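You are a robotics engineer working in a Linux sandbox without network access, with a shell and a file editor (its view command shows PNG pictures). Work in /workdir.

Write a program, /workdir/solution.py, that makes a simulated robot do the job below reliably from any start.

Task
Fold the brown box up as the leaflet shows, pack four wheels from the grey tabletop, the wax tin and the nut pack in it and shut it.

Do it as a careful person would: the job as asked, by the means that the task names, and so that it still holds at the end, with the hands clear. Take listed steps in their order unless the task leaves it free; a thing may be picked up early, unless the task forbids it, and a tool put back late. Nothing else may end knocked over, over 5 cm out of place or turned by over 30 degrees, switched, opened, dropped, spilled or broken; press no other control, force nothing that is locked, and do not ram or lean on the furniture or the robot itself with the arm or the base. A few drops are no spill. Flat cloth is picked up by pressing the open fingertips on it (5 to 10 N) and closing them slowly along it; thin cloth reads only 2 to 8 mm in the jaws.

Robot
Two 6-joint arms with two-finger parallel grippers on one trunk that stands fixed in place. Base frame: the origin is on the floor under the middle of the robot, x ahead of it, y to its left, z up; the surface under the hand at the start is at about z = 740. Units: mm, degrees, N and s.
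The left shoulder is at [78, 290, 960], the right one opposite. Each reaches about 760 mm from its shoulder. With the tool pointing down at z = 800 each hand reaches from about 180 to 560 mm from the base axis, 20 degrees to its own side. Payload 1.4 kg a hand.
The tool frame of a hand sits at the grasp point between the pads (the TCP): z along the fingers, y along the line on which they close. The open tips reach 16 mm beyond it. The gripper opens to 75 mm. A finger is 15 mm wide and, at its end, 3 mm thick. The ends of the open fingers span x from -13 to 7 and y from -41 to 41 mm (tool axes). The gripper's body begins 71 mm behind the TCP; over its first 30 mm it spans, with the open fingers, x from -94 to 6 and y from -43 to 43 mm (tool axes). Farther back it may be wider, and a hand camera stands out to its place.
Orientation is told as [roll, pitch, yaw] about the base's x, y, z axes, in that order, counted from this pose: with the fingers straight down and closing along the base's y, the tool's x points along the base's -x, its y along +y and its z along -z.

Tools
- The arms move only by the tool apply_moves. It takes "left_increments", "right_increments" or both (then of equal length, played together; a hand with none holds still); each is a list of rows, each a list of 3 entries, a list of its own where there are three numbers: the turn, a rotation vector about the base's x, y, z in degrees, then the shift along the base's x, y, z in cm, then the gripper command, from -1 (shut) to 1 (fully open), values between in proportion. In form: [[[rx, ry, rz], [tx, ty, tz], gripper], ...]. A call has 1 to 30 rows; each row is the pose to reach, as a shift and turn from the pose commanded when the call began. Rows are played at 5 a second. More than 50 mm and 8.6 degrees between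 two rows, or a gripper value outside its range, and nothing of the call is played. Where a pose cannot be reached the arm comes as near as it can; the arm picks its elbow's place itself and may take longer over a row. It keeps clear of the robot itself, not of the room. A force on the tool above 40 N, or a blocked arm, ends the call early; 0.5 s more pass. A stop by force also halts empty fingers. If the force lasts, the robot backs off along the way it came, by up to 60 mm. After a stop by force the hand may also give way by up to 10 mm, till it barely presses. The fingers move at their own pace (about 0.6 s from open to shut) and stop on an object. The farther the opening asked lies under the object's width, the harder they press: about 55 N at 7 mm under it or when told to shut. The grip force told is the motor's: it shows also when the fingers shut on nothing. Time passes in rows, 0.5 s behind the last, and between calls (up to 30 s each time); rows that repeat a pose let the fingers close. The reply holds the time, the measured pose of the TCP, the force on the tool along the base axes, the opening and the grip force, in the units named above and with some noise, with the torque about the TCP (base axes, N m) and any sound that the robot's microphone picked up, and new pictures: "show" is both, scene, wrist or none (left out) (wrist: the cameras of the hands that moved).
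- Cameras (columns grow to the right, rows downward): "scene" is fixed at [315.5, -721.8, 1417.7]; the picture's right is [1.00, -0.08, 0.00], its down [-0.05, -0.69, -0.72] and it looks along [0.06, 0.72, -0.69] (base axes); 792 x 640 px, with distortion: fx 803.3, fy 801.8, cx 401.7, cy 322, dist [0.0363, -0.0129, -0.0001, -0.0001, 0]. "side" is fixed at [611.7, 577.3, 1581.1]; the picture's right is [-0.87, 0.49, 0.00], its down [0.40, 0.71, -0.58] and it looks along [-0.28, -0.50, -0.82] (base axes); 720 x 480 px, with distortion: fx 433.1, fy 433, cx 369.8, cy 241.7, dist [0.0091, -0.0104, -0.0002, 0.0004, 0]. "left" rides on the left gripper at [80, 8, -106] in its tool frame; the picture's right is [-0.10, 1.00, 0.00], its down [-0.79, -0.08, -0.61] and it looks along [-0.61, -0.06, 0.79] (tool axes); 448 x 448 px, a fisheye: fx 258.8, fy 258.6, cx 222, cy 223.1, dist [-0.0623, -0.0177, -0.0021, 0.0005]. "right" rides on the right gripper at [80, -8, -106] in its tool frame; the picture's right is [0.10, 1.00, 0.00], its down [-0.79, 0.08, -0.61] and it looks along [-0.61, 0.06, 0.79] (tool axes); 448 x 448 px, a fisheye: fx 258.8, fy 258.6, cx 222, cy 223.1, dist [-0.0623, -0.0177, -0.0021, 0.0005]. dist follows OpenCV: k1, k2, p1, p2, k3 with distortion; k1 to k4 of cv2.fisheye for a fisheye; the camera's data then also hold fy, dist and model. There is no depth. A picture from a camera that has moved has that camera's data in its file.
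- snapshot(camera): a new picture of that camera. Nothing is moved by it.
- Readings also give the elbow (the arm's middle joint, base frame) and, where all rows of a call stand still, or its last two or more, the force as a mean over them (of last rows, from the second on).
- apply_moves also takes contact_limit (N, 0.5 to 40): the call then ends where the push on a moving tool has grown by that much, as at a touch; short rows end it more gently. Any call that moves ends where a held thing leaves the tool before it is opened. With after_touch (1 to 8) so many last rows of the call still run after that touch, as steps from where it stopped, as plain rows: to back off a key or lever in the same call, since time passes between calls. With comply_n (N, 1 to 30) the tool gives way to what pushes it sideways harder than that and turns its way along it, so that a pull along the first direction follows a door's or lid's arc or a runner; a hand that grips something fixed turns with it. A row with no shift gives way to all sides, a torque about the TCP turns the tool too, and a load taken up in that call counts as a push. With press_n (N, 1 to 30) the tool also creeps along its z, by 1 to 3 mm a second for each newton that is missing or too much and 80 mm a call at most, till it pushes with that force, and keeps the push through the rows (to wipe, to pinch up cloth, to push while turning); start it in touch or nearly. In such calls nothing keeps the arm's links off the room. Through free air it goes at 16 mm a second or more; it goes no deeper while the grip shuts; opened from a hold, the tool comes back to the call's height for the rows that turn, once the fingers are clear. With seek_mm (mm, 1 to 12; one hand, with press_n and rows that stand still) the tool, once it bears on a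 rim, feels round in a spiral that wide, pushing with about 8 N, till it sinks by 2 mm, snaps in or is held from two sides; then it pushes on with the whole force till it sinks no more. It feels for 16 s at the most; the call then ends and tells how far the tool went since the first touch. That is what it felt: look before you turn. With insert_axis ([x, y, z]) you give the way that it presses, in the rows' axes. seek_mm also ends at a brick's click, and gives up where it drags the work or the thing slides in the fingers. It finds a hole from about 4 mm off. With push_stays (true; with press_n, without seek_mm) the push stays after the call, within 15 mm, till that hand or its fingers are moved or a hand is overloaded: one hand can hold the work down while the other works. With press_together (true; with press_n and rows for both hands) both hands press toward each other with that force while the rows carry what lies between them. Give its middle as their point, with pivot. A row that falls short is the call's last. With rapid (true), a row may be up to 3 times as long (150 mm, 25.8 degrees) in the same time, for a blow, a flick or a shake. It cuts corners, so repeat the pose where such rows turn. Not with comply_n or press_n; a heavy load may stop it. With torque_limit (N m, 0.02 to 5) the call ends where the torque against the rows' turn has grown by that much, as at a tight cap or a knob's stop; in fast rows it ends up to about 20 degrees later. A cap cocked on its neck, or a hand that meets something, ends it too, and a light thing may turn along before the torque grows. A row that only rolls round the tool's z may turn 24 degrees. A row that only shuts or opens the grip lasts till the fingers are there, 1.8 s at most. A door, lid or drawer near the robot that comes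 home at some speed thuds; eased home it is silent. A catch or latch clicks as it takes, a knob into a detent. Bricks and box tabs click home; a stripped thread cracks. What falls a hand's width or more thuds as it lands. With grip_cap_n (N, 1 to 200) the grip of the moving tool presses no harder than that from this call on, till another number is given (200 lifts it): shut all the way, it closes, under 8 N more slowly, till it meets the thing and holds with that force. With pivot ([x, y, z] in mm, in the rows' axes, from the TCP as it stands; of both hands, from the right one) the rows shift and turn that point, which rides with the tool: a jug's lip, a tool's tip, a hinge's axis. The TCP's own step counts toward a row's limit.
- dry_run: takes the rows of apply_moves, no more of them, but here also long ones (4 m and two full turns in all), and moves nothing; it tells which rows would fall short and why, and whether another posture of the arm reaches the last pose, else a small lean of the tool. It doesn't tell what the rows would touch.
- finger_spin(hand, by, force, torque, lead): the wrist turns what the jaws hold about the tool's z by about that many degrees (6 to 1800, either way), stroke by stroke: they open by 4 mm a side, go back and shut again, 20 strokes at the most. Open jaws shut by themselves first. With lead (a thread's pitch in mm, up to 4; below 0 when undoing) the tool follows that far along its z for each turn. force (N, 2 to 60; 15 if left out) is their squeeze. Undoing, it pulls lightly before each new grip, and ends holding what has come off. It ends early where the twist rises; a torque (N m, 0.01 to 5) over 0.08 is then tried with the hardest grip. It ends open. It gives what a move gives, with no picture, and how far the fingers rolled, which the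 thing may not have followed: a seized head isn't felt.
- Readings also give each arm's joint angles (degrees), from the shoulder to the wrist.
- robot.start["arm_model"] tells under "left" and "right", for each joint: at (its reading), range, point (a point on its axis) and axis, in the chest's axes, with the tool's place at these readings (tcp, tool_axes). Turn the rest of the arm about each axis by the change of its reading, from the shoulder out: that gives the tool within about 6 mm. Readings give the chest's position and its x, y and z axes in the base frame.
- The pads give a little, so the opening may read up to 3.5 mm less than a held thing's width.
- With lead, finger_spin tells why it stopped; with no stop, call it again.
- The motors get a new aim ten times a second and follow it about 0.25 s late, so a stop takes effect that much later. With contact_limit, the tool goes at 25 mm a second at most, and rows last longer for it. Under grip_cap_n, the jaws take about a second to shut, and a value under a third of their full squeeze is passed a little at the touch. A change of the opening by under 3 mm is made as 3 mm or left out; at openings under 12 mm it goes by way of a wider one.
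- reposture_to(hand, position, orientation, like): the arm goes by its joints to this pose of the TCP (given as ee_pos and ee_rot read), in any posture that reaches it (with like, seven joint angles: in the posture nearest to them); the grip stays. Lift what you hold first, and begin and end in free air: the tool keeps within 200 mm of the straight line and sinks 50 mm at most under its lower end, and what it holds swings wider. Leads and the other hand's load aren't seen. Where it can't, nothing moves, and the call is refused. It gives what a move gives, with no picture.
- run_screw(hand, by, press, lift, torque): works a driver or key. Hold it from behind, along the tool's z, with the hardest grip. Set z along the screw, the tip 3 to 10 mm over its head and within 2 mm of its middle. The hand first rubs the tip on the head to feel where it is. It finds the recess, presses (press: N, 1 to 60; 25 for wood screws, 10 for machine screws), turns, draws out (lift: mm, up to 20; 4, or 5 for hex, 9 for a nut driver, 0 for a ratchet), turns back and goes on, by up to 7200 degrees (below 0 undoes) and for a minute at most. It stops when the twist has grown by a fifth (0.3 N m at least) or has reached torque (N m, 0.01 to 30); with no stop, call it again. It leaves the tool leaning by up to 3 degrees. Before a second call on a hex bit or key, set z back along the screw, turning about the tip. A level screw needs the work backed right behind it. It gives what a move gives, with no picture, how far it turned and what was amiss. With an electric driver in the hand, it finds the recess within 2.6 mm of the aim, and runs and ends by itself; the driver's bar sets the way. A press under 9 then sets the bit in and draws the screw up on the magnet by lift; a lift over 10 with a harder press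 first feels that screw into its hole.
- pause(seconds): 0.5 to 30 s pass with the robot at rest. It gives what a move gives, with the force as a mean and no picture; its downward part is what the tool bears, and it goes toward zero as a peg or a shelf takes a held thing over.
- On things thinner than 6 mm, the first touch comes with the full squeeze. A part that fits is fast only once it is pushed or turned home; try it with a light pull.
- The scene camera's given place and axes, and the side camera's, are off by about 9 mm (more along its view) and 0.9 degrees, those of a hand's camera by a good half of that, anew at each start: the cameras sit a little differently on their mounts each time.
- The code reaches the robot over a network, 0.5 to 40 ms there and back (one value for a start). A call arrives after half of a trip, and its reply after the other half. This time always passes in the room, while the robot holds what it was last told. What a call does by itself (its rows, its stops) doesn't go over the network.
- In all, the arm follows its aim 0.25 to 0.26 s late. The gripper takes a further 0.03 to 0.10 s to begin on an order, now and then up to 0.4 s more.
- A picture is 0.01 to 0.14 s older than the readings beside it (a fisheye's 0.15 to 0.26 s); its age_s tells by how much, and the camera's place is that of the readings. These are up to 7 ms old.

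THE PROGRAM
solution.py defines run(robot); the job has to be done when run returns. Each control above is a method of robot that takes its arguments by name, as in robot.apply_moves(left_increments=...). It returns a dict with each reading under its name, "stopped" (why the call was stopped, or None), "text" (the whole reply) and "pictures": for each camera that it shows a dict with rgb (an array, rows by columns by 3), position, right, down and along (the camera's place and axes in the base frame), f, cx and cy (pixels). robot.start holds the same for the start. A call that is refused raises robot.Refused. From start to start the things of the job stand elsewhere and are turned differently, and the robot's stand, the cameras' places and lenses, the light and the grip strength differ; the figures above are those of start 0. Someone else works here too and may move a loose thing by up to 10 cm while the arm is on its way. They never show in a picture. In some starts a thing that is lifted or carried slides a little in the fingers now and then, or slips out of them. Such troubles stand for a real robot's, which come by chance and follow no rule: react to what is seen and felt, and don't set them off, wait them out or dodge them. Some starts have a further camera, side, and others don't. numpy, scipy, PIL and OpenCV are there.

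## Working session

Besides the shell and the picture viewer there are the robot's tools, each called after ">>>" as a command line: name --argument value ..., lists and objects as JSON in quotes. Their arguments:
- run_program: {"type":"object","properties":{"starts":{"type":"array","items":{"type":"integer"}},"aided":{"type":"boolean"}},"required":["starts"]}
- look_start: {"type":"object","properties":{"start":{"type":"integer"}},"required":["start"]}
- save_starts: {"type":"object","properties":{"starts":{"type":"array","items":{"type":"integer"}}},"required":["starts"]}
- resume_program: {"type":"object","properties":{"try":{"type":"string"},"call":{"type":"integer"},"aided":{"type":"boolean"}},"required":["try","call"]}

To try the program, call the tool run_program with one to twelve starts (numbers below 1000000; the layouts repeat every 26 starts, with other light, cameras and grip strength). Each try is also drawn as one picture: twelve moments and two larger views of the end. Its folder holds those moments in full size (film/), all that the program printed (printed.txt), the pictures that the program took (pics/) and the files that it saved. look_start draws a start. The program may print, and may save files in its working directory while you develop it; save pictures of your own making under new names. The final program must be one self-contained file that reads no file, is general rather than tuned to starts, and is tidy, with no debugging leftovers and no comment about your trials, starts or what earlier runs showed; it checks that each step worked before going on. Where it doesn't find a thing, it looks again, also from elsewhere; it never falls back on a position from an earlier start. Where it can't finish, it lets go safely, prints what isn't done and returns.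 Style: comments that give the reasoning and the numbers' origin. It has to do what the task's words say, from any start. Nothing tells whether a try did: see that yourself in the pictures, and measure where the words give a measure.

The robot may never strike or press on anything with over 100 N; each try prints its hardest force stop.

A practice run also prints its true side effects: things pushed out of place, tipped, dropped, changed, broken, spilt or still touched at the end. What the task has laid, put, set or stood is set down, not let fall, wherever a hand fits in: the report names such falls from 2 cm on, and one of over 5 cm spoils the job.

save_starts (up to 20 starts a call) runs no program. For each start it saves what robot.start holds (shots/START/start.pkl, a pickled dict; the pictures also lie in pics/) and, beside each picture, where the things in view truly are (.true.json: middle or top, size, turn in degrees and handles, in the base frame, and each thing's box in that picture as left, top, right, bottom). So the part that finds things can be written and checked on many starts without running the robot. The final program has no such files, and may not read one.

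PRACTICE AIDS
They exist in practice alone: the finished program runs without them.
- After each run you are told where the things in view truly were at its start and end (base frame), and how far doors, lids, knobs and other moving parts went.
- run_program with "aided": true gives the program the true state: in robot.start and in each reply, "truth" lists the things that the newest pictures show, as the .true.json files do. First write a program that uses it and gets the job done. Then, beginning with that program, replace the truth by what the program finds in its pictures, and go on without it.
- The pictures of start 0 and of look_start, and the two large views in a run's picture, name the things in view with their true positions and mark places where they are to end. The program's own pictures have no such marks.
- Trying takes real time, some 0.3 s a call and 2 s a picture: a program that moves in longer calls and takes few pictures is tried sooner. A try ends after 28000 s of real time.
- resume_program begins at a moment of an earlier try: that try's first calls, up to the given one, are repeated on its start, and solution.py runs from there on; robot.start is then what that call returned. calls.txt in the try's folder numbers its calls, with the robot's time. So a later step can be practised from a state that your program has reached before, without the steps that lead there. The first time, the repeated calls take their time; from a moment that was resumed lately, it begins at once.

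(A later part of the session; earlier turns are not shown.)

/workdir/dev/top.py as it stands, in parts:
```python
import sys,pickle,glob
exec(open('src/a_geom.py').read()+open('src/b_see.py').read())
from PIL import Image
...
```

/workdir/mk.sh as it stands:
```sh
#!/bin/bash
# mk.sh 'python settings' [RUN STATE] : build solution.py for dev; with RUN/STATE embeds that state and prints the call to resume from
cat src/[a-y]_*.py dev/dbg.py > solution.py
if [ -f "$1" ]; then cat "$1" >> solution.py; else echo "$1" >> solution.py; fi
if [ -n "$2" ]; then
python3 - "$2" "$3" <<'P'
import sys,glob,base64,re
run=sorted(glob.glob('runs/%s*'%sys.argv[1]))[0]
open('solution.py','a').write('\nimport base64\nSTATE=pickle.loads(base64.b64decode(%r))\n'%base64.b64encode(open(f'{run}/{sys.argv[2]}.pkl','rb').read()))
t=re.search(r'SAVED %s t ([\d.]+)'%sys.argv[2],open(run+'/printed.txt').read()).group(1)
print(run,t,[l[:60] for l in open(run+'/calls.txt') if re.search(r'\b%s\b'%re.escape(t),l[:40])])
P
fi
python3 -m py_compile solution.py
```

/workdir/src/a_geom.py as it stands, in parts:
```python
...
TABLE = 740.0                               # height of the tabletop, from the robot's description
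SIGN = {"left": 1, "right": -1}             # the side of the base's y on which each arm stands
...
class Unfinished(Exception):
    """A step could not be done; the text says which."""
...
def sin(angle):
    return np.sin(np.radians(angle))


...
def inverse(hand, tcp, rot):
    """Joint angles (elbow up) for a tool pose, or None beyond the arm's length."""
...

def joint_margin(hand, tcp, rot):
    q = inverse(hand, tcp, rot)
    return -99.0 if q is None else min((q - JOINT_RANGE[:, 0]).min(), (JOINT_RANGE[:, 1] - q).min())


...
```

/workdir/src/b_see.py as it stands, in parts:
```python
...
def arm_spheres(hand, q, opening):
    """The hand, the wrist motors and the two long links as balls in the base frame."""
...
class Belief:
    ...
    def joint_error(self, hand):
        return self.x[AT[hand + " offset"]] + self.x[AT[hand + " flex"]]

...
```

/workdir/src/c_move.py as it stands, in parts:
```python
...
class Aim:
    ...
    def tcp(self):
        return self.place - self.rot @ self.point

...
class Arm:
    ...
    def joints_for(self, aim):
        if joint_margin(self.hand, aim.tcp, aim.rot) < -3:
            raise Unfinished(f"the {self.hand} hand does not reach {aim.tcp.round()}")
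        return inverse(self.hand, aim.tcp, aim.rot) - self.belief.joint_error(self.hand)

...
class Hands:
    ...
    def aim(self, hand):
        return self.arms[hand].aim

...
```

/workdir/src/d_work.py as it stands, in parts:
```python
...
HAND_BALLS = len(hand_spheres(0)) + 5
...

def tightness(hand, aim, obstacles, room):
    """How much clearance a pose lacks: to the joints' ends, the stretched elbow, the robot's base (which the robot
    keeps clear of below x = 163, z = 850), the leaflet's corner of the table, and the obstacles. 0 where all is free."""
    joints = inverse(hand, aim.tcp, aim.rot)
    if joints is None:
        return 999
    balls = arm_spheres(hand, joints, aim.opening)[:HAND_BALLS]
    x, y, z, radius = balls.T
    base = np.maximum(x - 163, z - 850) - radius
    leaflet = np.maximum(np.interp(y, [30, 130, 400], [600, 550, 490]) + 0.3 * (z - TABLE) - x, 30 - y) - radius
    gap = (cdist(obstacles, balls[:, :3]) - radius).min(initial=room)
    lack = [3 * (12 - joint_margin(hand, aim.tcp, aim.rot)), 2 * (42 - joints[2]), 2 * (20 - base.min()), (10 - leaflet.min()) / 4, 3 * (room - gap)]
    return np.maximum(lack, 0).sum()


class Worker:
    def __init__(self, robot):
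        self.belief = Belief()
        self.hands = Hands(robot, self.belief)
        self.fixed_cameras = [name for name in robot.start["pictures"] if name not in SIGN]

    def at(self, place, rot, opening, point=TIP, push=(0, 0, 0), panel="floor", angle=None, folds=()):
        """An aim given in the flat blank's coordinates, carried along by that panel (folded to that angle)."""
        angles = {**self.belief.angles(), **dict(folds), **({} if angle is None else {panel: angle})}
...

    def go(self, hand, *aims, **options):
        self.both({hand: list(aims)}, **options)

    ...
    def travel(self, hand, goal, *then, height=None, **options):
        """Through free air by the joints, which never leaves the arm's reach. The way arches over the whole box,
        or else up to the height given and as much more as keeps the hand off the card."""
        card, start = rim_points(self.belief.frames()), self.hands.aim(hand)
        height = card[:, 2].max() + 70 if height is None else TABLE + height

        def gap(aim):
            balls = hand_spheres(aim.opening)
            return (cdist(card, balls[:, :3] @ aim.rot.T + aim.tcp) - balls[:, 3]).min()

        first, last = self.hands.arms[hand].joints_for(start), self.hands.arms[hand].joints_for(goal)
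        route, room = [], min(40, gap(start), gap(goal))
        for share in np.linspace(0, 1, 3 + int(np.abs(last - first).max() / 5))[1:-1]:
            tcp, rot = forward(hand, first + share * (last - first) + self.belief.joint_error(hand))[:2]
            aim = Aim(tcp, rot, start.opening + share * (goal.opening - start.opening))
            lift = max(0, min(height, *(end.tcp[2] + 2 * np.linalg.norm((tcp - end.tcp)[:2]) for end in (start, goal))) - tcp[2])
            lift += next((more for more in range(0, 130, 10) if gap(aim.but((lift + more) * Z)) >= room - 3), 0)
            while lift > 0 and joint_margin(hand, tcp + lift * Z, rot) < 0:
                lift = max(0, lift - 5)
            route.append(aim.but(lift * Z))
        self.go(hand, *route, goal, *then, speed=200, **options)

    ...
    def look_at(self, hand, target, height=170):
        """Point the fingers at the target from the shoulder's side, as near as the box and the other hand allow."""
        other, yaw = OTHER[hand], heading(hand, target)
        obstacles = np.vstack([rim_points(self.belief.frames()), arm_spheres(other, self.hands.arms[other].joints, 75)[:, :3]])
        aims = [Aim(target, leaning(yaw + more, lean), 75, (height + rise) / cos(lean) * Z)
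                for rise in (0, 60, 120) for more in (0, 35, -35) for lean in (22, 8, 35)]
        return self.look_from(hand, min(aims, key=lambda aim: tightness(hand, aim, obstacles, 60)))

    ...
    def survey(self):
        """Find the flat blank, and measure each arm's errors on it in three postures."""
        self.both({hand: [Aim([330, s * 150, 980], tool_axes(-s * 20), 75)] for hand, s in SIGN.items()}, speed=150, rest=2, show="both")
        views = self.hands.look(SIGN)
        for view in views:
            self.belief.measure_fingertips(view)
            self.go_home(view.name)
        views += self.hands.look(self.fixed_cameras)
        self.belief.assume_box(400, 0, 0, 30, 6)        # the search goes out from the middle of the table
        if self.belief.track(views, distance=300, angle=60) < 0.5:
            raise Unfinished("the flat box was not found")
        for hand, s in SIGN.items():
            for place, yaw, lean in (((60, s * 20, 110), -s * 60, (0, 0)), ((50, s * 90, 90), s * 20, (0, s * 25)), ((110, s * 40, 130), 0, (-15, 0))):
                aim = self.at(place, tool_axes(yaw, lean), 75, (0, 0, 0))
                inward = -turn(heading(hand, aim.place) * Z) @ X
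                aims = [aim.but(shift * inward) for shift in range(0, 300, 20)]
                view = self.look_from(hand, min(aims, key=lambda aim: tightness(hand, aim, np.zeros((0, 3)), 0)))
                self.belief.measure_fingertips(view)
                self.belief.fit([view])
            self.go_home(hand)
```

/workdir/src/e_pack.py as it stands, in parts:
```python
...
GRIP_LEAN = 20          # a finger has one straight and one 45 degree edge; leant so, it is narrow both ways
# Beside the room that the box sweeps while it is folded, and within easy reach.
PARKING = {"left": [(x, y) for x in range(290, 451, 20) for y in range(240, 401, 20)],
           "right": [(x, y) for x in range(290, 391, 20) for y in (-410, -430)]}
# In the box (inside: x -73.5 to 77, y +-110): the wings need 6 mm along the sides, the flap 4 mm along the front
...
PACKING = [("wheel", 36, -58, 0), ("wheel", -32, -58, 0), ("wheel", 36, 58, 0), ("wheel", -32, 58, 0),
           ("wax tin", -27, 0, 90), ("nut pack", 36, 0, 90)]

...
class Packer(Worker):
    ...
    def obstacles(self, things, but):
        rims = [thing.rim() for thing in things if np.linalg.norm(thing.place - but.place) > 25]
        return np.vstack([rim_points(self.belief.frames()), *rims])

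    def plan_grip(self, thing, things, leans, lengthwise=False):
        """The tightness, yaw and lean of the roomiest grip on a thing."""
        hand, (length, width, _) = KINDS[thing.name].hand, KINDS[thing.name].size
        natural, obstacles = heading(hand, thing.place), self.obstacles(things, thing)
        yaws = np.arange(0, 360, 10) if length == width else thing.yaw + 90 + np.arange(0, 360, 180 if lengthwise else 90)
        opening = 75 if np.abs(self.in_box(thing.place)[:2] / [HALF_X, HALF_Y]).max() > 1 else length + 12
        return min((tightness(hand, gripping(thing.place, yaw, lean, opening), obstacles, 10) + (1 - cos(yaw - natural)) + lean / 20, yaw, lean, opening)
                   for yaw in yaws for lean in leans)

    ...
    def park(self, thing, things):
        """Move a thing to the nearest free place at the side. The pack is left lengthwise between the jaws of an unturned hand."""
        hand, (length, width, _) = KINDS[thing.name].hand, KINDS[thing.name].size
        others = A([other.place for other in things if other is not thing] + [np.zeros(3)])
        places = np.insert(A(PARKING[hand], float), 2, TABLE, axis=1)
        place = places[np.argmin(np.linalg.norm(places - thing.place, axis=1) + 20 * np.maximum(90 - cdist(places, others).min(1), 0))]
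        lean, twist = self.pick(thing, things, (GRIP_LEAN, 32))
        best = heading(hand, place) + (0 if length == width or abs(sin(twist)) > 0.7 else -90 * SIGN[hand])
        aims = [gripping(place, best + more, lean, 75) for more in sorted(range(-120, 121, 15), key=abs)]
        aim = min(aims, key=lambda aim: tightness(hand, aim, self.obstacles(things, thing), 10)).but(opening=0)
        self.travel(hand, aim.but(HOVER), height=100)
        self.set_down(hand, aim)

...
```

```bash
cd /workdir && python3 - <<'E'
s=open('src/e_pack.py').read()
s=s.replace('''PARKING = {"left": [(x, y) for x in range(290, 451, 20) for y in range(240, 401, 20)],
           "right": [(x, y) for x in range(290, 391, 20) for y in (-410, -430)]}''','''PARKING = {"left": [(x, y) for x in range(290, 451, 20) for y in range(240, 401, 20) if x + y / 4 <= 510],
           "right": [(x, y) for x in range(335, 436, 20) for y in range(-490, -409, 20)]}''')
s=s.replace("(GRIP_LEAN, 32)","PARKING_LEANS").replace("+ lean / 20, yaw","+ abs(lean - GRIP_LEAN) / 10, yaw")
s=s.replace("# Beside the room","PARKING_LEANS = (GRIP_LEAN, 32, -8)     # more for a thing far off, less for one by the robot's base\n# Beside the room")
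s=s.replace('''(0 if length == width or abs(sin(twist)) > 0.7 else -90 * SIGN[hand])''','''(0 if length == width or abs(sin(twist)) > 0.7 else 90)''')
open('src/e_pack.py','w').write(s)
s=open('src/d_work.py').read()
s=s.replace("2 * (20 - base.min())","2 * (15 - base.min())")
open('src/d_work.py','w').write(s)
E
./mk.sh 'STOP=3'; (python3 dev/fake.py 'range(13)' 2 > dev/o1.txt &  python3 dev/fake.py 'range(13,26)' 2 > dev/o2.txt; wait); cat dev/o1.txt dev/o2.txt | grep -v ' t=' | grep -v "{'easel': -*[0-9]*}" | tr '\n' ';' | sed 's/;start/\nstart/g; s/  */ /g; s/wheel/w/g;s/wax tin/t/g;s/nut pack/p/g' | cut -c1-330
```

```text
start 0 [312.0, -48.0, 0.0]; w 390,189 0,340,20 -> 450,240 -9; w 309,181 0,330,20 -> 310,380 33; t 334,-263 0,10,20 -> 335,-410 -22; p 447,-338 0,34,20 -> 435,-410 74
start 1 [322.0, -38.0, 9.0]; w 465,195 0,350,20 -> 430,240 -9; w 313,191 0,330,20 -> 310,240 -28; set_down:1092 ['left'] {'body': 7}; t 403,-371 0,350,20 -> 395,-410 -18; p 600,-276 0,356,20 -> 435,-490 63
start 2 [391.0, -73.0, -10.0]; w 338,185 0,340,20 -> 330,240 -13; w 236,221 3,340,-8 -> 290,320 20; w 209,109 3,330,-8 -> 390,320 -27; t 295,-365 0,310,20 -> 335,-410 -22
start 3 [352.0, -44.0, -14.0]; w 429,179 0,340,20 -> 430,240 -9; w 318,186 0,340,20 -> 330,240 -13; p 401,-328 0,370,20 -> 395,-410 -18; t 230,-290 3,0,-8 -> 335,-490 -35
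start 4 [436.0, -60.0, 14.0]; w 383,159 0,340,20 -> 410,240 -10; w 264,158 0,300,20 -> 290,340 55; t 424,-329 0,0,20 -> 415,-410 -17; p 291,-322 1,279,20 -> 335,-450 61
start 5 [439.0, 23.0, -8.0]; survey:986 ['left', 'right'] {'joint': 3}; w 518,416 13,0,32 -> 410,340 -38; t 409,-253 0,10,20 -> 415,-410 -17; p 629,-227 1,40,32 -> 375,-490 59; drag_blank:1253 ['left'] {'table': -9}; drag_blank:1254 ['left'] {'table': 5}
start 6 [414.0, -73.0, 12.0]; w 358,221 0,350,20 -> 350,240 -12; w 486,187 0,0,20 -> 450,240 -9; w 281,165 0,310,20 -> 290,320 50; t 450,-332 0,0,20 -> 435,-410 -16; p 586,-312 0,336,20 -> 335,-410 68
start 7 [331.0, -49.0, -15.0]; w 419,194 0,340,20 -> 390,380 14; w 298,186 0,320,20 -> 290,380 49; p 389,-294 0,372,20 -> 395,-410 72; t 299,-267 0,40,20 -> 335,-490 -35
start 8 [381.0, 33.0, -24.0]; w 518,223 4,10,32 -> 390,380 14; t 410,-370 0,350,20 -> 415,-410 -17; p 346,-250 0,8,20 -> 335,-450 61; drag_blank:1253 ['left'] {'table': -4}
start 9 [359.0, -108.0, -24.0]; w 395,110 0,330,20 -> 290,240 -45; set_down:1092 ['left'] {'body': 9}; w 506,192 1,0,32 -> 410,360 10; pick:1068 ['left'] {'elbow': 12}; pick:1082 ['left'] {'elbow': 12}; w 587,22 6,10,32 -> 310,340 39; set_down:1092 ['left'] {'body': 6}; p 491,-391 0,335,20 -> 435,-410 -16; t 314,-350 0,330,20 ->
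start 10 [379.0, -74.0, -13.0]; w 415,145 0,340,20 -> 410,360 10; w 237,154 3,320,-8 -> 310,360 13; t 539,-361 0,350,20 -> 435,-410 -16; p 277,-376 0,284,20 -> 335,-410 68
start 11 [392.0, 13.0, 3.0]; w 532,248 8,10,32 -> 330,320 -26; set_down:1092 ['left'] {'body': 10}; t 378,-293 0,0,20 -> 375,-410 -19; p 493,-237 0,328,20 -> 435,-490 63; drag_blank:1253 ['left'] {'table': -2}
start 12 [305.0, -173.0, -4.0]; w 440,60 0,330,20 -> 430,280 -3; w 399,193 0,340,20 -> 350,240 -12; w 306,40 0,310,20 -> 290,320 50; w 253,171 0,290,20 -> 370,360 11; p 486,-402 0,17,20 -> 435,-470 -24
start 13 [401.0, -60.0, -17.0]; w 463,153 0,350,20 -> 370,240 -11; w 563,141 10,20,32 -> 430,320 3; w 578,245 20,10,32 -> 390,400 17; t 531,-391 0,350,20 -> 435,-410 -16; p 640,-337 1,379,32 -> 395,-490 60
start 14 [385.0, -47.0, 3.0]; w 429,190 0,340,20 -> 450,240 -9; w 254,176 0,290,20 -> 290,380 49; t 265,-263 0,60,20 -> 395,-410 -18; p 306,-368 1,67,20 -> 335,-490 -35
start 15 [314.0, -47.0, 12.0]; w 465,195 0,350,20 -> 290,280 -50; w 317,185 0,330,20 -> 310,380 33; t 373,-273 0,0,20 -> 375,-410 -19; p 593,-316 0,20,20 -> 435,-490 -27
start 16 [301.0, -27.0, -16.0]; w 355,201 0,340,20 -> 290,380 49; w 458,186 0,340,20 -> 450,240 -9; t 410,-340 0,350,20 -> 415,-410 -17; p 493,-322 0,39,20 -> 335,-450 -29
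start 17 [313.0, -52.0, -4.0]; w 466,158 0,340,20 -> 450,240 -9; w 347,165 0,330,20 -> 290,320 50; t 321,-308 0,340,20 -> 335,-410 -22; p 429,-270 0,320,20 -> 435,-410 74
start 18 [318.0, -8.0, 1.0]; w 265,203 0,300,20 -> 370,240 -11; p 397,-317 0,361,20 -> 395,-410 72; t 308,-276 0,30,20 -> 335,-490 -35
start 19 [355.0, 39.0, 6.0]; w 515,245 8,350,32 -> 350,400 19; t 368,-288 0,0,20 -> 375,-410 -19; p 428,-179 0,338,20 -> 435,-490 63; drag_blank:1253 ['left'] {'table': 0}
start 20 [399.0, -23.0, -17.0]; w 442,192 0,340,20 -> 450,240 -9; w 550,170 9,10,32 -> 290,240 -60; w 542,283 13,10,32 -> 410,400 16; t 620,-297 0,0,20 -> 435,-410 -16; p 481,-293 0,400,20 -> 335,-410 68
start 21 [349.0, -30.0, -17.0]; w 415,195 0,340,20 -> 410,240 -10; w 325,192 0,320,20 -> 350,400 19; p 457,-285 0,33,20 -> 435,-410 74; t 259,-272 1,70,20 -> 335,-410 -22
start 22 [453.0, -149.0, -13.0]; w 442,207 0,350,20 -> 430,240 -9; w 358,82 0,320,20 -> 330,240 -13; w 530,73 0,30,20 -> 410,340 7; w 530,217 6,10,32 -> 310,340 39; set_down:1092 ['left'] {'body': 6}; t 348,-372 0,350,20 -> 335,-410 -22
start 23 [374.0, 26.0, -32.0]; w 519,330 10,10,32 -> 370,400 18; t 595,-299 0,0,20 -> 435,-470 -24; p 446,-372 0,333,20 -> 355,-410 70; drag_blank:1253 ['left'] {'table': -4}
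start 24 [340.0, -43.0, 7.0]; w 414,187 0,340,20 -> 410,240 -10; w 318,181 0,340,20 -> 310,240 -28; set_down:1092 ['left'] {'body': 7}; t 570,-275 0,0,20 -> 435,-430 -19; p 399,-339 0,3,20 -> 335,-410 68
start 25 [392.0, -140.0, 0.0]; w 424,177 0,340,20 -> 430,240 -9; w 332,116 0,330,20 -> 350,300 -0; w 304,223 0,320,20 -> 290,240 -45; set_down:1092 ['left'] {'body': 9}; w 230,88 3,310,-8 -> 290,380 19; t 337,-345 0,320,20 -> 335,-410 -22; p 583,-344 0,317,20 -> 435,-410 74;
```

```bash
cd /workdir && python3 - <<'E'
s=open('src/d_work.py').read()
old=s[s.index("def tightness("):s.index("class Worker:")]
s=s.replace(old,"")
new='''    def tightness(self, hand, aim, obstacles=np.zeros((0, 3)), room=0):
        """How much clearance a pose lacks: to the joints' ends, a stretched elbow, the robot's base (kept clear, by
        the readings, below x = 163 and z = 850), the leaflet's corner of the table, and the obstacles. 0 if all is free."""
        joints = inverse(hand, aim.tcp, aim.rot)
        if joints is None:
            return 999
        read = joints - self.belief.joint_error(hand)
        x, _, z, radius = arm_spheres(hand, read, aim.opening)[:HAND_BALLS].T
        base = (np.maximum(x - 163, z - 850) - radius).min()
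        x, y, z, _ = arm_spheres(hand, joints, aim.opening)[:HAND_BALLS].T
        leaflet = (np.maximum(np.interp(y, [30, 130, 400], [600, 550, 490]) + 0.3 * (z - TABLE) - x, 30 - y) - radius).min()
        gap = (cdist(obstacles, np.c_[x, y, z]) - radius).min(initial=room)
        return np.maximum([3 * (10 - joint_margin(read)), 2 * (42 - joints[2]), 2 * (15 - base), (10 - leaflet) / 4, 3 * (room - gap)], 0).sum()

'''
s=s.replace("    def go(self, hand, *aims",new+"    def go(self, hand, *aims")
s=s.replace("aim: tightness(hand, aim, np.zeros((0, 3)), 0)","aim: self.tightness(hand, aim)").replace("aim: tightness(","aim: self.tightness(")
s=s.replace("joint_margin(hand, tcp + lift * Z, rot) < 0","joint_margin(inverse(hand, tcp + lift * Z, rot)) < 3")
open('src/d_work.py','w').write(s)
s=open('src/e_pack.py').read()
s=s.replace("(tightness(","(self.tightness(").replace("aim: tightness(","aim: self.tightness(")
open('src/e_pack.py','w').write(s)
s=open('src/a_geom.py').read()
s=s.replace('''def joint_margin(hand, tcp, rot):
    q = inverse(hand, tcp, rot)
    return''','''def joint_margin(q):
    return''')
open('src/a_geom.py','w').write(s)
s=open('src/c_move.py').read()
s=s.replace('''        if joint_margin(self.hand, aim.tcp, aim.rot) < -3:
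            raise Unfinished(f"the {self.hand} hand does not reach {aim.tcp.round()}")
        return inverse(self.hand, aim.tcp, aim.rot) - self.belief.joint_error(self.hand)''','''        joints = inverse(self.hand, aim.tcp, aim.rot)
        if joint_margin(joints) < -6:
            raise Unfinished(f"the {self.hand} hand does not reach {aim.tcp.round()}")
        return joints - self.belief.joint_error(self.hand)''')
open('src/c_move.py','w').write(s)
E
./mk.sh 'STOP=3'; python3 dev/fake.py '[9]' 2
```

```text
start 9 [359.0, -108.0, -24.0]
   wheel 395,110 0,330,20 -> 290,240 -45
    set_down:1091 ['left'] {'body': 9}
   wheel 506,192 1,0,32 -> 410,360 10
    pick:1067 ['left'] {'elbow': 12}
    pick:1077 ['left'] {'easel': -8}
    pick:1080 ['left'] {'easel': -4}
    pick:1081 ['left'] {'elbow': 12}
    park:1105 ['left'] {'easel': -1}
   wheel 587,22 6,10,32 -> 310,340 39
    set_down:1091 ['left'] {'body': 6}
   nut pack 491,-391 0,335,20 -> 435,-410 -16
   wax tin 314,-350 0,330,20 -> 335,-410 -22
 t=167 calls=81
```

>>> run_program --starts '[0,9,13,2]' --aided true

```text
start 0: the program ran to its end; ended at 185 s after 90 calls; force stops 0; side effects: none; picture: runs/052_start0/film.png
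truly, at the start (base frame, mm): brown box middle [312.0, -48.0, 741.0], turned -90.0 degrees; wheel middle [309.0, 181.0, 754.0], turned -95.0 degrees; brown box inside top [314.0, -48.0, 743.0], turned -90.0 degrees; wheel middle [390.0, 189.0, 754.0], turned -74.0 degrees; wheel middle [267.0, 294.0, 754.0], turned -56.0 degrees; wheel middle [378.0, 307.0, 754.0], turned -37.0 degrees; wax tin middle [334.0, -263.0, 753.0], turned 174.0 degrees; nut pack middle [447.0, -338.0, 751.0], turned -146.0 degrees; brown box back wall middle [419.0, -48.0, 741.0], turned to -0.0 degrees (shut 90.0, open 0.0); brown box right side middle [312.0, -184.0, 741.0], turned to 0.0 degrees (shut 90.0, open 0.0); brown box front wall middle [206.0, -47.0, 741.0], turned to -0.0 degrees (shut 90.0, open 0.0); brown box right back ear middle [418.0, -184.0, 741.0], turned to 0.0 degrees (shut 90.0, open 0.0); brown box wall top middle [178.0, -47.0, 741.0], turned to -0.0 degrees (shut 90.0, open 0.0); brown box right front ear middle [205.0, -183.0, 741.0], turned to -0.0 degrees (shut 90.0, open 0.0); brown box left side middle [313.0, 89.0, 741.0], turned to 0.0 degrees (shut 90.0, open 0.0); brown box inner wall middle [151.0, -47.0, 741.0], turned to -0.0 degrees (shut 90.0, open 0.0)
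truly, at the end (base frame, mm): brown box middle [382.0, -51.0, 741.0], turned -91.0 degrees; wheel middle [439.0, 237.0, 754.0], turned -63.0 degrees; brown box inside top [384.0, -51.0, 743.0], turned -91.0 degrees; wheel middle [321.0, 378.0, 754.0], turned -33.0 degrees; wheel middle [267.0, 294.0, 754.0], turned -56.0 degrees; wheel middle [378.0, 307.0, 754.0], turned -37.0 degrees; wax tin middle [343.0, -411.0, 753.0], turned 142.0 degrees; nut pack middle [439.0, -405.0, 751.0], turned -106.0 degrees; brown box left front ear middle [276.0, 86.0, 742.0], turned to 0.0 degrees (shut 90.0, open 0.0); brown box left side middle [384.0, 85.0, 742.0], turned to 0.3 degrees (shut 90.0, open 0.0); brown box right front ear middle [273.0, -186.0, 742.0], turned to 0.0 degrees (shut 90.0, open 0.0); brown box right side middle [380.0, -188.0, 742.0], turned to 0.2 degrees (shut 90.0, open 0.0); brown box left back ear middle [489.0, 83.0, 742.0], turned to 0.3 degrees (shut 90.0, open 0.0); brown box front wall middle [276.0, -50.0, 742.0], turned to 0.0 degrees (shut 90.0, open 0.0); brown box right back ear middle [486.0, -189.0, 742.0], turned to 0.2 degrees (shut 90.0, open 0.0); brown box wall top middle [248.0, -50.0, 742.0], turned to 0.0 degrees (shut 90.0, open 0.0)
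truly, parts that move: brown box back wall turns from 90 (shut) to 0 (open) degrees: -0 at the start, -0 to -0 on the way, 0 at the end; brown box right side turns from 90 (shut) to 0 (open) degrees: 0 at the start, 0 to 0.2 on the way, 0.2 at the end; brown box front wall turns from 90 (shut) to 0 (open) degrees: -0 at the start, -0 to -0 on the way, 0 at the end; brown box right back ear turns from 90 (shut) to 0 (open) degrees: 0 at the start, 0 to 0.2 on the way, 0.2 at the end; brown box wall top turns from 90 (shut) to 0 (open) degrees: -0 at the start, -0 to -0 on the way, 0 at the end; brown box right front ear turns from 90 (shut) to 0 (open) degrees: -0 at the start, -0 to -0 on the way, 0 at the end; brown box left side turns from 90 (shut) to 0 (open) degrees: 0 at the start, 0 to 0.3 on the way, 0.3 at the end; brown box inner wall turns from 90 (shut) to 0 (open) degrees: -0 at the start, -0 to -0 on the way, 0 at the end
== 0 find the flat box (real 0)
  box [308.3 -47.6  -0.3] true (312.0, -48.0, 741.0, 0.0, 0) errors [-0.7  0.5 -0.1  1.9 -0.4  0.6] [ 0.6 -0.6  0.6  0.6  2.   2.6]
SAVED s1 t 33.8
== 1 make room for folding (real 64)
  pick wheel 385,193 0,340,20,75
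  set wheel 430,240 err 9,-3 z 754.0 tilt 0 short -1.9 slid 0,0,0
  pick wheel 304,184 0,330,20,75
  set wheel 310,380 err 11,-2 z 754.0 tilt 0 short -1.6 slid 0,0,0
  pick wax tin 329,-264 0,10,20,75
  set wax tin 335,-410 err 8,-1 z 753.0 tilt 0 short -1.1 slid 0,0,0
  pick nut pack 443,-338 0,394,20,75
  set nut pack 435,-410 err 4,5 z 751.0 tilt 0 short -0.7 slid 0,0,0
SAVED s2 t 133.5
== 2 slide the flat box into place (real 256)
  1 OBS 385,-55,0 -> 366,-48,-1 err [-3.1  0.2 -0.1] 100% 
  2 OBS 385,-55,0 -> 379,-51,-1 err [-2.8 -0.3  0.3] 98% 
SAVED s3 t 184.8
ALL DONE

start 9: the program ran to its end; ended at 279 s after 133 calls; force stops 0; side effects: none; picture: runs/052_start9/film.png
truly, at the start (base frame, mm): brown box middle [359.0, -108.0, 741.0], turned -114.0 degrees; wheel middle [587.0, 22.0, 754.0], turned -83.0 degrees; brown box inside top [361.0, -109.0, 743.0], turned -114.0 degrees; wheel middle [390.0, 258.0, 754.0], turned -83.0 degrees; wheel middle [395.0, 110.0, 754.0], turned -98.0 degrees; wheel middle [506.0, 192.0, 754.0], turned -45.0 degrees; wax tin middle [314.0, -350.0, 753.0], turned 40.0 degrees; nut pack middle [491.0, -391.0, 751.0], turned 65.0 degrees; brown box left front ear middle [317.0, 60.0, 741.0], turned to -0.0 degrees (shut 90.0, open 0.0); brown box right side middle [303.0, -232.0, 741.0], turned to 0.0 degrees (shut 90.0, open 0.0); brown box left side middle [415.0, 16.0, 741.0], turned to 0.0 degrees (shut 90.0, open 0.0); brown box right back ear middle [400.0, -276.0, 741.0], turned to 0.0 degrees (shut 90.0, open 0.0); brown box right front ear middle [205.0, -188.0, 741.0], turned to -0.0 degrees (shut 90.0, open 0.0); brown box front wall middle [262.0, -65.0, 741.0], turned to -0.0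 degrees (shut 90.0, open 0.0); brown box wall top middle [237.0, -53.0, 741.0], turned to -0.0 degrees (shut 90.0, open 0.0); brown box inner wall middle [212.0, -42.0, 741.0], turned to -0.0 degrees (shut 90.0, open 0.0)
truly, at the end (base frame, mm): brown box middle [396.0, -63.0, 741.0], turned -111.0 degrees; wheel middle [295.0, 238.0, 754.0], turned -128.0 degrees; brown box inside top [398.0, -63.0, 743.0], turned -111.0 degrees; wheel middle [414.0, 362.0, 754.0], turned -46.0 degrees; wheel middle [310.0, 334.0, 754.0], turned -52.0 degrees; wheel middle [390.0, 258.0, 754.0], turned -83.0 degrees; wax tin middle [349.0, -404.0, 753.0], turned 48.0 degrees; nut pack middle [446.0, -402.0, 751.0], turned 75.0 degrees; brown box left front ear middle [346.0, 103.0, 742.0], turned to 0.0 degrees (shut 90.0, open 0.0); brown box right side middle [346.0, -189.0, 742.0], turned to 0.2 degrees (shut 90.0, open 0.0); brown box right back ear middle [445.0, -228.0, 742.0], turned to 0.2 degrees (shut 90.0, open 0.0); brown box left side middle [446.0, 64.0, 742.0], turned to 0.2 degrees (shut 90.0, open 0.0); brown box right front ear middle [246.0, -150.0, 742.0], turned to -0.0 degrees (shut 90.0, open 0.0); brown box inner wall middle [246.0, -4.0, 742.0], turned to 0.0 degrees (shut 90.0, open 0.0); brown box wall top middle [271.0, -14.0, 742.0], turned to 0.0 degrees (shut 90.0, open 0.0); brown box front wall middle [297.0, -24.0, 742.0], turned to 0.0 degrees (shut 90.0, open 0.0)
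truly, parts that move: brown box left front ear turns from 90 (shut) to 0 (open) degrees: -0 at the start, -0 to -0 on the way, 0 at the end; brown box right side turns from 90 (shut) to 0 (open) degrees: 0 at the start, 0 to 0.2 on the way, 0.2 at the end; brown box left side turns from 90 (shut) to 0 (open) degrees: 0 at the start, 0 to 0.2 on the way, 0.2 at the end; brown box right back ear turns from 90 (shut) to 0 (open) degrees: 0 at the start, 0 to 0.2 on the way, 0.2 at the end; brown box right front ear turns from 90 (shut) to 0 (open) degrees: -0 at the start, -0 to -0 on the way, -0 at the end; brown box front wall turns from 90 (shut) to 0 (open) degrees: -0 at the start, -0 to -0 on the way, 0 at the end; brown box wall top turns from 90 (shut) to 0 (open) degrees: -0 at the start, -0 to -0 on the way, 0 at the end; brown box inner wall turns from 90 (shut) to 0 (open) degrees: -0 at the start, -0 to -0 on the way, 0 at the end
== 0 find the flat box (real 0)
  box [ 349.  -109.4  -25. ] true (359.0, -108.0, 741.0, -24.0, 0) errors [ 0.7 -0.   0.4  0.9 -0.3 -5.4] [-0.3  0.4 -0.5  3.7  0.3 -1.8]
SAVED s1 t 34.2
== 1 make room for folding (real 67)
  pick wheel 385,112 0,330,20,75
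  set wheel 290,240 err 5,-2 z 754.0 tilt 0 short -0.7 slid 0,0,0
  pick wheel 494,192 0,10,20,75
  set wheel 410,360 err 4,2 z 754.0 tilt 0 short -1.5 slid 0,0,0
  pick wheel 569,25 2,20,32,75
  0 pick:1081 l 157,212,35 d -1,-1,-38 F -4,1,2 w56 
trying again, since the left hand does not reach [573.  13. 815.]
  pick wheel 564,29 1,10,32,75
  set wheel 310,340 err 0,-6 z 754.0 tilt 0 short -3.5 slid 2,0,-1
  pick nut pack 481,-398 0,335,20,75
  set nut pack 435,-410 err 11,8 z 751.0 tilt 0 short 0.6 slid 0,0,0
  pick wax tin 302,-353 0,330,20,75
  set wax tin 335,-410 err 14,6 z 753.0 tilt 0 short -1.1 slid 0,0,0
SAVED s2 t 178.8
== 2 slide the flat box into place (real 337)
  1 OBS 385,-55,0 -> 377,-73,-23 err [-10.5  -1.4  -0.4] 99% 
  2 OBS 385,-55,0 -> 385,-66,-22 err [-10.3  -1.6  -0.3] 99% 
  3 OBS 385,-55,0 -> 385,-65,-22 err [-9.8 -0.9 -0.2] 100% 
  4 OBS 385,-55,0 -> 386,-64,-22 err [-10.2  -1.3  -1.2] 99% 
FAILED slide the flat box into place it did not work in 4 tries

start 13: the program ran to its end; ended at 270 s after 128 calls; force stops 0; side effects: none; picture: runs/052_start13/film.png
truly, at the start (base frame, mm): brown box middle [401.0, -60.0, 741.0], turned -107.0 degrees; wheel middle [578.0, 245.0, 754.0], turned -51.0 degrees; brown box inside top [403.0, -61.0, 743.0], turned -107.0 degrees; wheel middle [479.0, 235.0, 754.0], turned -101.0 degrees; wheel middle [563.0, 141.0, 754.0], turned -56.0 degrees; wheel middle [463.0, 153.0, 754.0], turned -89.0 degrees; wax tin middle [531.0, -391.0, 753.0], turned -110.0 degrees; nut pack middle [640.0, -337.0, 751.0], turned 19.0 degrees; brown box right side middle [361.0, -190.0, 741.0], turned to 0.0 degrees (shut 90.0, open 0.0); brown box left front ear middle [339.0, 102.0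, 741.0], turned to -0.0 degrees (shut 90.0, open 0.0); brown box right front ear middle [259.0, -158.0, 741.0], turned to -0.0 degrees (shut 90.0, open 0.0); brown box right back ear middle [462.0, -221.0, 741.0], turned to 0.0 degrees (shut 90.0, open 0.0); brown box left side middle [442.0, 70.0, 741.0], turned to 0.0 degrees (shut 90.0, open 0.0); brown box front wall middle [300.0, -29.0, 741.0], turned to -0.0 degrees (shut 90.0, open 0.0); brown box wall top middle [273.0, -20.0, 741.0], turned to -0.0 degrees (shut 90.0, open 0.0); brown box back wall middle [503.0, -92.0, 741.0], turned to -0.0 degrees (shut 90.0, open 0.0)
truly, at the end (base frame, mm): brown box middle [383.0, -61.0, 741.0], turned -104.0 degrees; wheel middle [382.0, 230.0, 754.0], turned -59.0 degrees; brown box inside top [384.0, -62.0, 743.0], turned -104.0 degrees; wheel middle [420.0, 305.0, 754.0], turned -64.0 degrees; wheel middle [381.0, 383.0, 754.0], turned -44.0 degrees; wheel middle [479.0, 235.0, 754.0], turned -101.0 degrees; wax tin middle [416.0, -421.0, 753.0], turned -116.0 degrees; nut pack middle [354.0, -498.0, 751.0], turned 57.0 degrees; brown box left front ear middle [310.0, 96.0, 742.0], turned to 0.0 degrees (shut 90.0, open 0.0); brown box left side middle [415.0, 71.0, 742.0], turned to 0.1 degrees (shut 90.0, open 0.0); brown box right side middle [350.0, -193.0, 742.0], turned to 0.1 degrees (shut 90.0, open 0.0); brown box right front ear middle [246.0, -168.0, 742.0], turned to 0.0 degrees (shut 90.0, open 0.0); brown box inner wall middle [226.0, -23.0, 742.0], turned to -0.0 degrees (shut 90.0, open 0.0); brown box wall top middle [252.0, -29.0, 742.0], turned to -0.0 degrees (shut 90.0, open 0.0); brown box front wall middle [279.0, -36.0, 742.0], turned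 to 0.0 degrees (shut 90.0, open 0.0); brown box right back ear middle [453.0, -218.0, 742.0], turned to 0.1 degrees (shut 90.0, open 0.0)
truly, parts that move: brown box right side turns from 90 (shut) to 0 (open) degrees: 0 at the start, 0 to 0.1 on the way, 0.1 at the end; brown box left front ear turns from 90 (shut) to 0 (open) degrees: -0 at the start, -0 to -0 on the way, 0 at the end; brown box right front ear turns from 90 (shut) to 0 (open) degrees: -0 at the start, -0 to -0 on the way, 0 at the end; brown box right back ear turns from 90 (shut) to 0 (open) degrees: 0 at the start, 0 to 0.1 on the way, 0.1 at the end; brown box left side turns from 90 (shut) to 0 (open) degrees: 0 at the start, 0 to 0.1 on the way, 0.1 at the end; brown box front wall turns from 90 (shut) to 0 (open) degrees: -0 at the start, -0 to -0 on the way, 0 at the end; brown box wall top turns from 90 (shut) to 0 (open) degrees: -0 at the start, -0 to -0 on the way, -0 at the end; brown box back wall turns from 90 (shut) to 0 (open) degrees: -0 at the start, -0 to -0 on the way, 0 at the end
== 0 find the flat box (real 0)
  box [412.2 -49.2 -16.2] true (401.0, -60.0, 741.0, -17.0, 0) errors [-0.8  0.3 -0.9  0.3  2.7 -1.2] [ 1.4 -1.3  1.6 -5.  -1.1 -2. ]
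SAVED s1 t 34.5
== 1 make room for folding (real 64)
  pick wheel 469,167 0,320,20,75
  set wheel 390,240 err -8,-10 z 754.0 tilt 0 short -0.2 slid 0,0,0
  pick wheel 568,157 13,10,32,75
  set wheel 430,320 err -10,-15 z 754.0 tilt 0 short -2.4 slid 2,0,-1
  pick wheel 580,260 21,10,32,75
  set wheel 390,400 err -9,-17 z 754.0 tilt 0 short -1.7 slid 2,0,-1
  pick wax tin 534,-376 0,350,20,75
  set wax tin 435,-410 err -19,-11 z 753.0 tilt 0 short -0.8 slid 0,0,0
  pick nut pack 641,-323 1,381,32,75
  set nut pack 375,-490 err -21,-8 z 751.0 tilt 0 short -1.4 slid 2,0,-1
SAVED s2 t 170.4
== 2 slide the flat box into place (real 316)
  1 OBS 385,-55,0 -> 394,-51,-13 err [11.2 10.3  1.4] 86% 
  2 OBS 385,-55,0 -> 394,-51,-13 err [11.3 10.2  1.5] 86% 
  3 OBS 385,-55,0 -> 394,-51,-13 err [11.4  9.9  1.5] 86% 
  4 OBS 385,-55,0 -> 395,-51,-13 err [11.5  9.9  1.5] 86% 
FAILED slide the flat box into place it did not work in 4 tries

start 2: the program ran to its end; ended at 279 s after 135 calls; force stops 0; side effects: none; picture: runs/052_start2/film.png
truly, at the start (base frame, mm): brown box middle [391.0, -73.0, 741.0], turned -100.0 degrees; wheel middle [236.0, 221.0, 754.0], turned -43.0 degrees; brown box inside top [393.0, -74.0, 743.0], turned -100.0 degrees; wheel middle [469.0, 265.0, 754.0], turned -3.0 degrees; wheel middle [338.0, 185.0, 754.0], turned -84.0 degrees; wheel middle [209.0, 109.0, 754.0], turned -122.0 degrees; wax tin middle [295.0, -365.0, 753.0], turned -146.0 degrees; nut pack middle [498.0, -422.0, 751.0], turned -37.0 degrees; brown box left front ear middle [310.0, 80.0, 741.0], turned to -0.0 degrees (shut 90.0, open 0.0); brown box front wall middle [287.0, -55.0, 741.0], turned to -0.0 degrees (shut 90.0, open 0.0); brown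 box wall top middle [259.0, -50.0, 741.0], turned to -0.0 degrees (shut 90.0, open 0.0); brown box right front ear middle [261.0, -188.0, 741.0], turned to -0.0 degrees (shut 90.0, open 0.0); brown box inner wall middle [232.0, -45.0, 741.0], turned to -0.0 degrees (shut 90.0, open 0.0); brown box right side middle [367.0, -207.0, 741.0], turned to 0.0 degrees (shut 90.0, open 0.0); brown box left side middle [415.0, 61.0, 741.0], turned to 0.0 degrees (shut 90.0, open 0.0); brown box back wall middle [496.0, -92.0, 741.0], turned to -0.0 degrees (shut 90.0, open 0.0)
truly, at the end (base frame, mm): brown box middle [384.0, -67.0, 741.0], turned -99.0 degrees; wheel middle [344.0, 232.0, 754.0], turned -77.0 degrees; brown box inside top [386.0, -68.0, 743.0], turned -99.0 degrees; wheel middle [286.0, 313.0, 754.0], turned 96.0 degrees; wheel middle [391.0, 309.0, 754.0], turned -109.0 degrees; wheel middle [469.0, 265.0, 754.0], turned -3.0 degrees; wax tin middle [324.0, -416.0, 753.0], turned -118.0 degrees; nut pack middle [421.0, -417.0, 751.0], turned 73.0 degrees; brown box left front ear middle [300.0, 84.0, 742.0], turned to 0.0 degrees (shut 90.0, open 0.0); brown box left side middle [406.0, 67.0, 742.0], turned to 0.0 degrees (shut 90.0, open 0.0); brown box right side middle [362.0, -202.0, 742.0], turned to 0.0 degrees (shut 90.0, open 0.0); brown box right front ear middle [256.0, -184.0, 742.0], turned to 0.0 degrees (shut 90.0, open 0.0); brown box right back ear middle [466.0, -219.0, 742.0], turned to 0.1 degrees (shut 90.0, open 0.0); brown box wall top middle [252.0, -46.0, 742.0], turned to -0.0 degrees (shut 90.0, open 0.0); brown box inner wall middle [225.0, -41.0, 742.0], turned to -0.0 degrees (shut 90.0, open 0.0); brown box front wall middle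 [279.0, -50.0, 742.0], turned to 0.0 degrees (shut 90.0, open 0.0)
truly, parts that move: brown box left front ear turns from 90 (shut) to 0 (open) degrees: -0 at the start, -0 to -0 on the way, 0 at the end; brown box front wall turns from 90 (shut) to 0 (open) degrees: -0 at the start, -0 to -0 on the way, 0 at the end; brown box wall top turns from 90 (shut) to 0 (open) degrees: -0 at the start, -0 to -0 on the way, -0 at the end; brown box right front ear turns from 90 (shut) to 0 (open) degrees: -0 at the start, -0 to -0 on the way, 0 at the end; brown box inner wall turns from 90 (shut) to 0 (open) degrees: -0 at the start, -0 to -0 on the way, -0 at the end; brown box right side turns from 90 (shut) to 0 (open) degrees: 0 at the start, 0 to 0 on the way, 0 at the end; brown box left side turns from 90 (shut) to 0 (open) degrees: 0 at the start, 0 to 0 on the way, 0 at the end; brown box back wall turns from 90 (shut) to 0 (open) degrees: -0 at the start, -0 to -0 on the way, 0 at the end
== 0 find the flat box (real 0)
  box [400.  -66.5  -9.6] true (391.0, -73.0, 741.0, -10.0, 0) errors [-0.9  0.7 -1.   0.8  2.1  1.1] [ 1.  -0.8  0.7 -3.2  0.9  4.5]
SAVED s1 t 34.2
== 1 make room for folding (real 65)
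  pick wheel 344,192 0,340,20,75
  set wheel 350,240 err -6,-8 z 754.0 tilt 0 short -0.4 slid 0,0,0
  pick wheel 248,224 1,270,20,75
  set wheel 290,320 err -4,-7 z 754.0 tilt 0 short 0.2 slid 0,0,0
  pick wheel 226,114 3,320,-8,75
  0 pick:1077 l -212,144,31 d 0,0,0 F 0,0,2 w75  left hand out of reach, approached as far as the arm can: row 6 (row 6: the arm would meet the robot's body; short by 7.0 mm and 0.0 degrees)
trying again, since a move was stopped: left hand out of reach, approached as far as the arm can: row 6 (row 6: the arm would meet the robot's body; short by 7.0 mm and 0.0 degrees)
  resync left [ 4.3 -1.3  2.9]
  pick wheel 226,115 3,320,-8,75
  set wheel 390,320 err 1,-11 z 754.0 tilt 0 short 1.6 slid -4,0,0
  pick nut pack 505,-413 0,323,20,75
  set nut pack 435,-410 err -14,-7 z 751.0 tilt 0 short -0.4 slid 0,0,0
  pick wax tin 304,-360 0,310,20,75
  set wax tin 335,-410 err -11,-6 z 753.0 tilt 0 short -0.3 slid 0,0,0
SAVED s2 t 180.6
== 2 slide the flat box into place (real 330)
  1 OBS 385,-55,0 -> 394,-62,-9 err [9.  6.5 0.4] 100% 
  2 OBS 385,-55,0 -> 394,-62,-9 err [8.9 6.4 0.4] 100% 
  3 OBS 385,-55,0 -> 393,-61,-9 err [9.  6.1 0.4] 100% 
  4 OBS 385,-55,0 -> 393,-61,-9 err [9.1 6.1 0.4] 100% 
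FAILED slide the flat box into place it did not work in 4 tries
```

```bash
cd /workdir && ls -la --time-style=full-iso runs/052_start*/film.png runs/052_start*/s1.pkl && head -30 runs/052_start0/calls.txt | cut -c1-150; nproc; uptime
```

```text
-rw-r--r-- 1 agent agent 1171877 1970-01-01 00:00:00.000000000 +0000 runs/052_start0/film.png
-rw-r--r-- 1 agent agent   39508 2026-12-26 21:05:46.896167999 +0000 runs/052_start0/s1.pkl
-rw-r--r-- 1 agent agent 1173159 1970-01-01 00:00:00.000000000 +0000 runs/052_start13/film.png
-rw-r--r-- 1 agent agent   39508 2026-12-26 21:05:47.638251465 +0000 runs/052_start13/s1.pkl
-rw-r--r-- 1 agent agent 1163445 1970-01-01 00:00:00.000000000 +0000 runs/052_start2/film.png
-rw-r--r-- 1 agent agent   39508 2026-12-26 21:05:48.216573330 +0000 runs/052_start2/s1.pkl
-rw-r--r-- 1 agent agent 1156487 1970-01-01 00:00:00.000000000 +0000 runs/052_start9/film.png
-rw-r--r-- 1 agent agent   39508 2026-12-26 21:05:49.850301083 +0000 runs/052_start9/s1.pkl
1 1.6 s apply_moves
2 3.4 s apply_moves
3 5.9 s apply_moves
4 5.9 s snapshot
5 6.0 s snapshot
6 11.1 s apply_moves
7 14.9 s apply_moves
8 17.7 s apply_moves
9 20.3 s apply_moves
10 23.8 s apply_moves
11 27.4 s apply_moves
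12 30.0 s apply_moves
13 32.8 s apply_moves
14 33.8 s pause
15 35.9 s apply_moves
16 38.9 s apply_moves
17 40.1 s apply_moves
18 42.0 s apply_moves
19 45.1 s apply_moves
20 46.5 s apply_moves
21 47.6 s apply_moves
22 48.7 s apply_moves
23 50.8 s apply_moves
24 52.3 s apply_moves
25 54.0 s apply_moves
26 56.6 s apply_moves
27 59.5 s apply_moves
28 60.7 s apply_moves
29 62.6 s apply_moves
30 65.7 s apply_moves
2
 21:14:43 up  5:05,  0 users,  load average: 0.02, 0.11, 0.15
```

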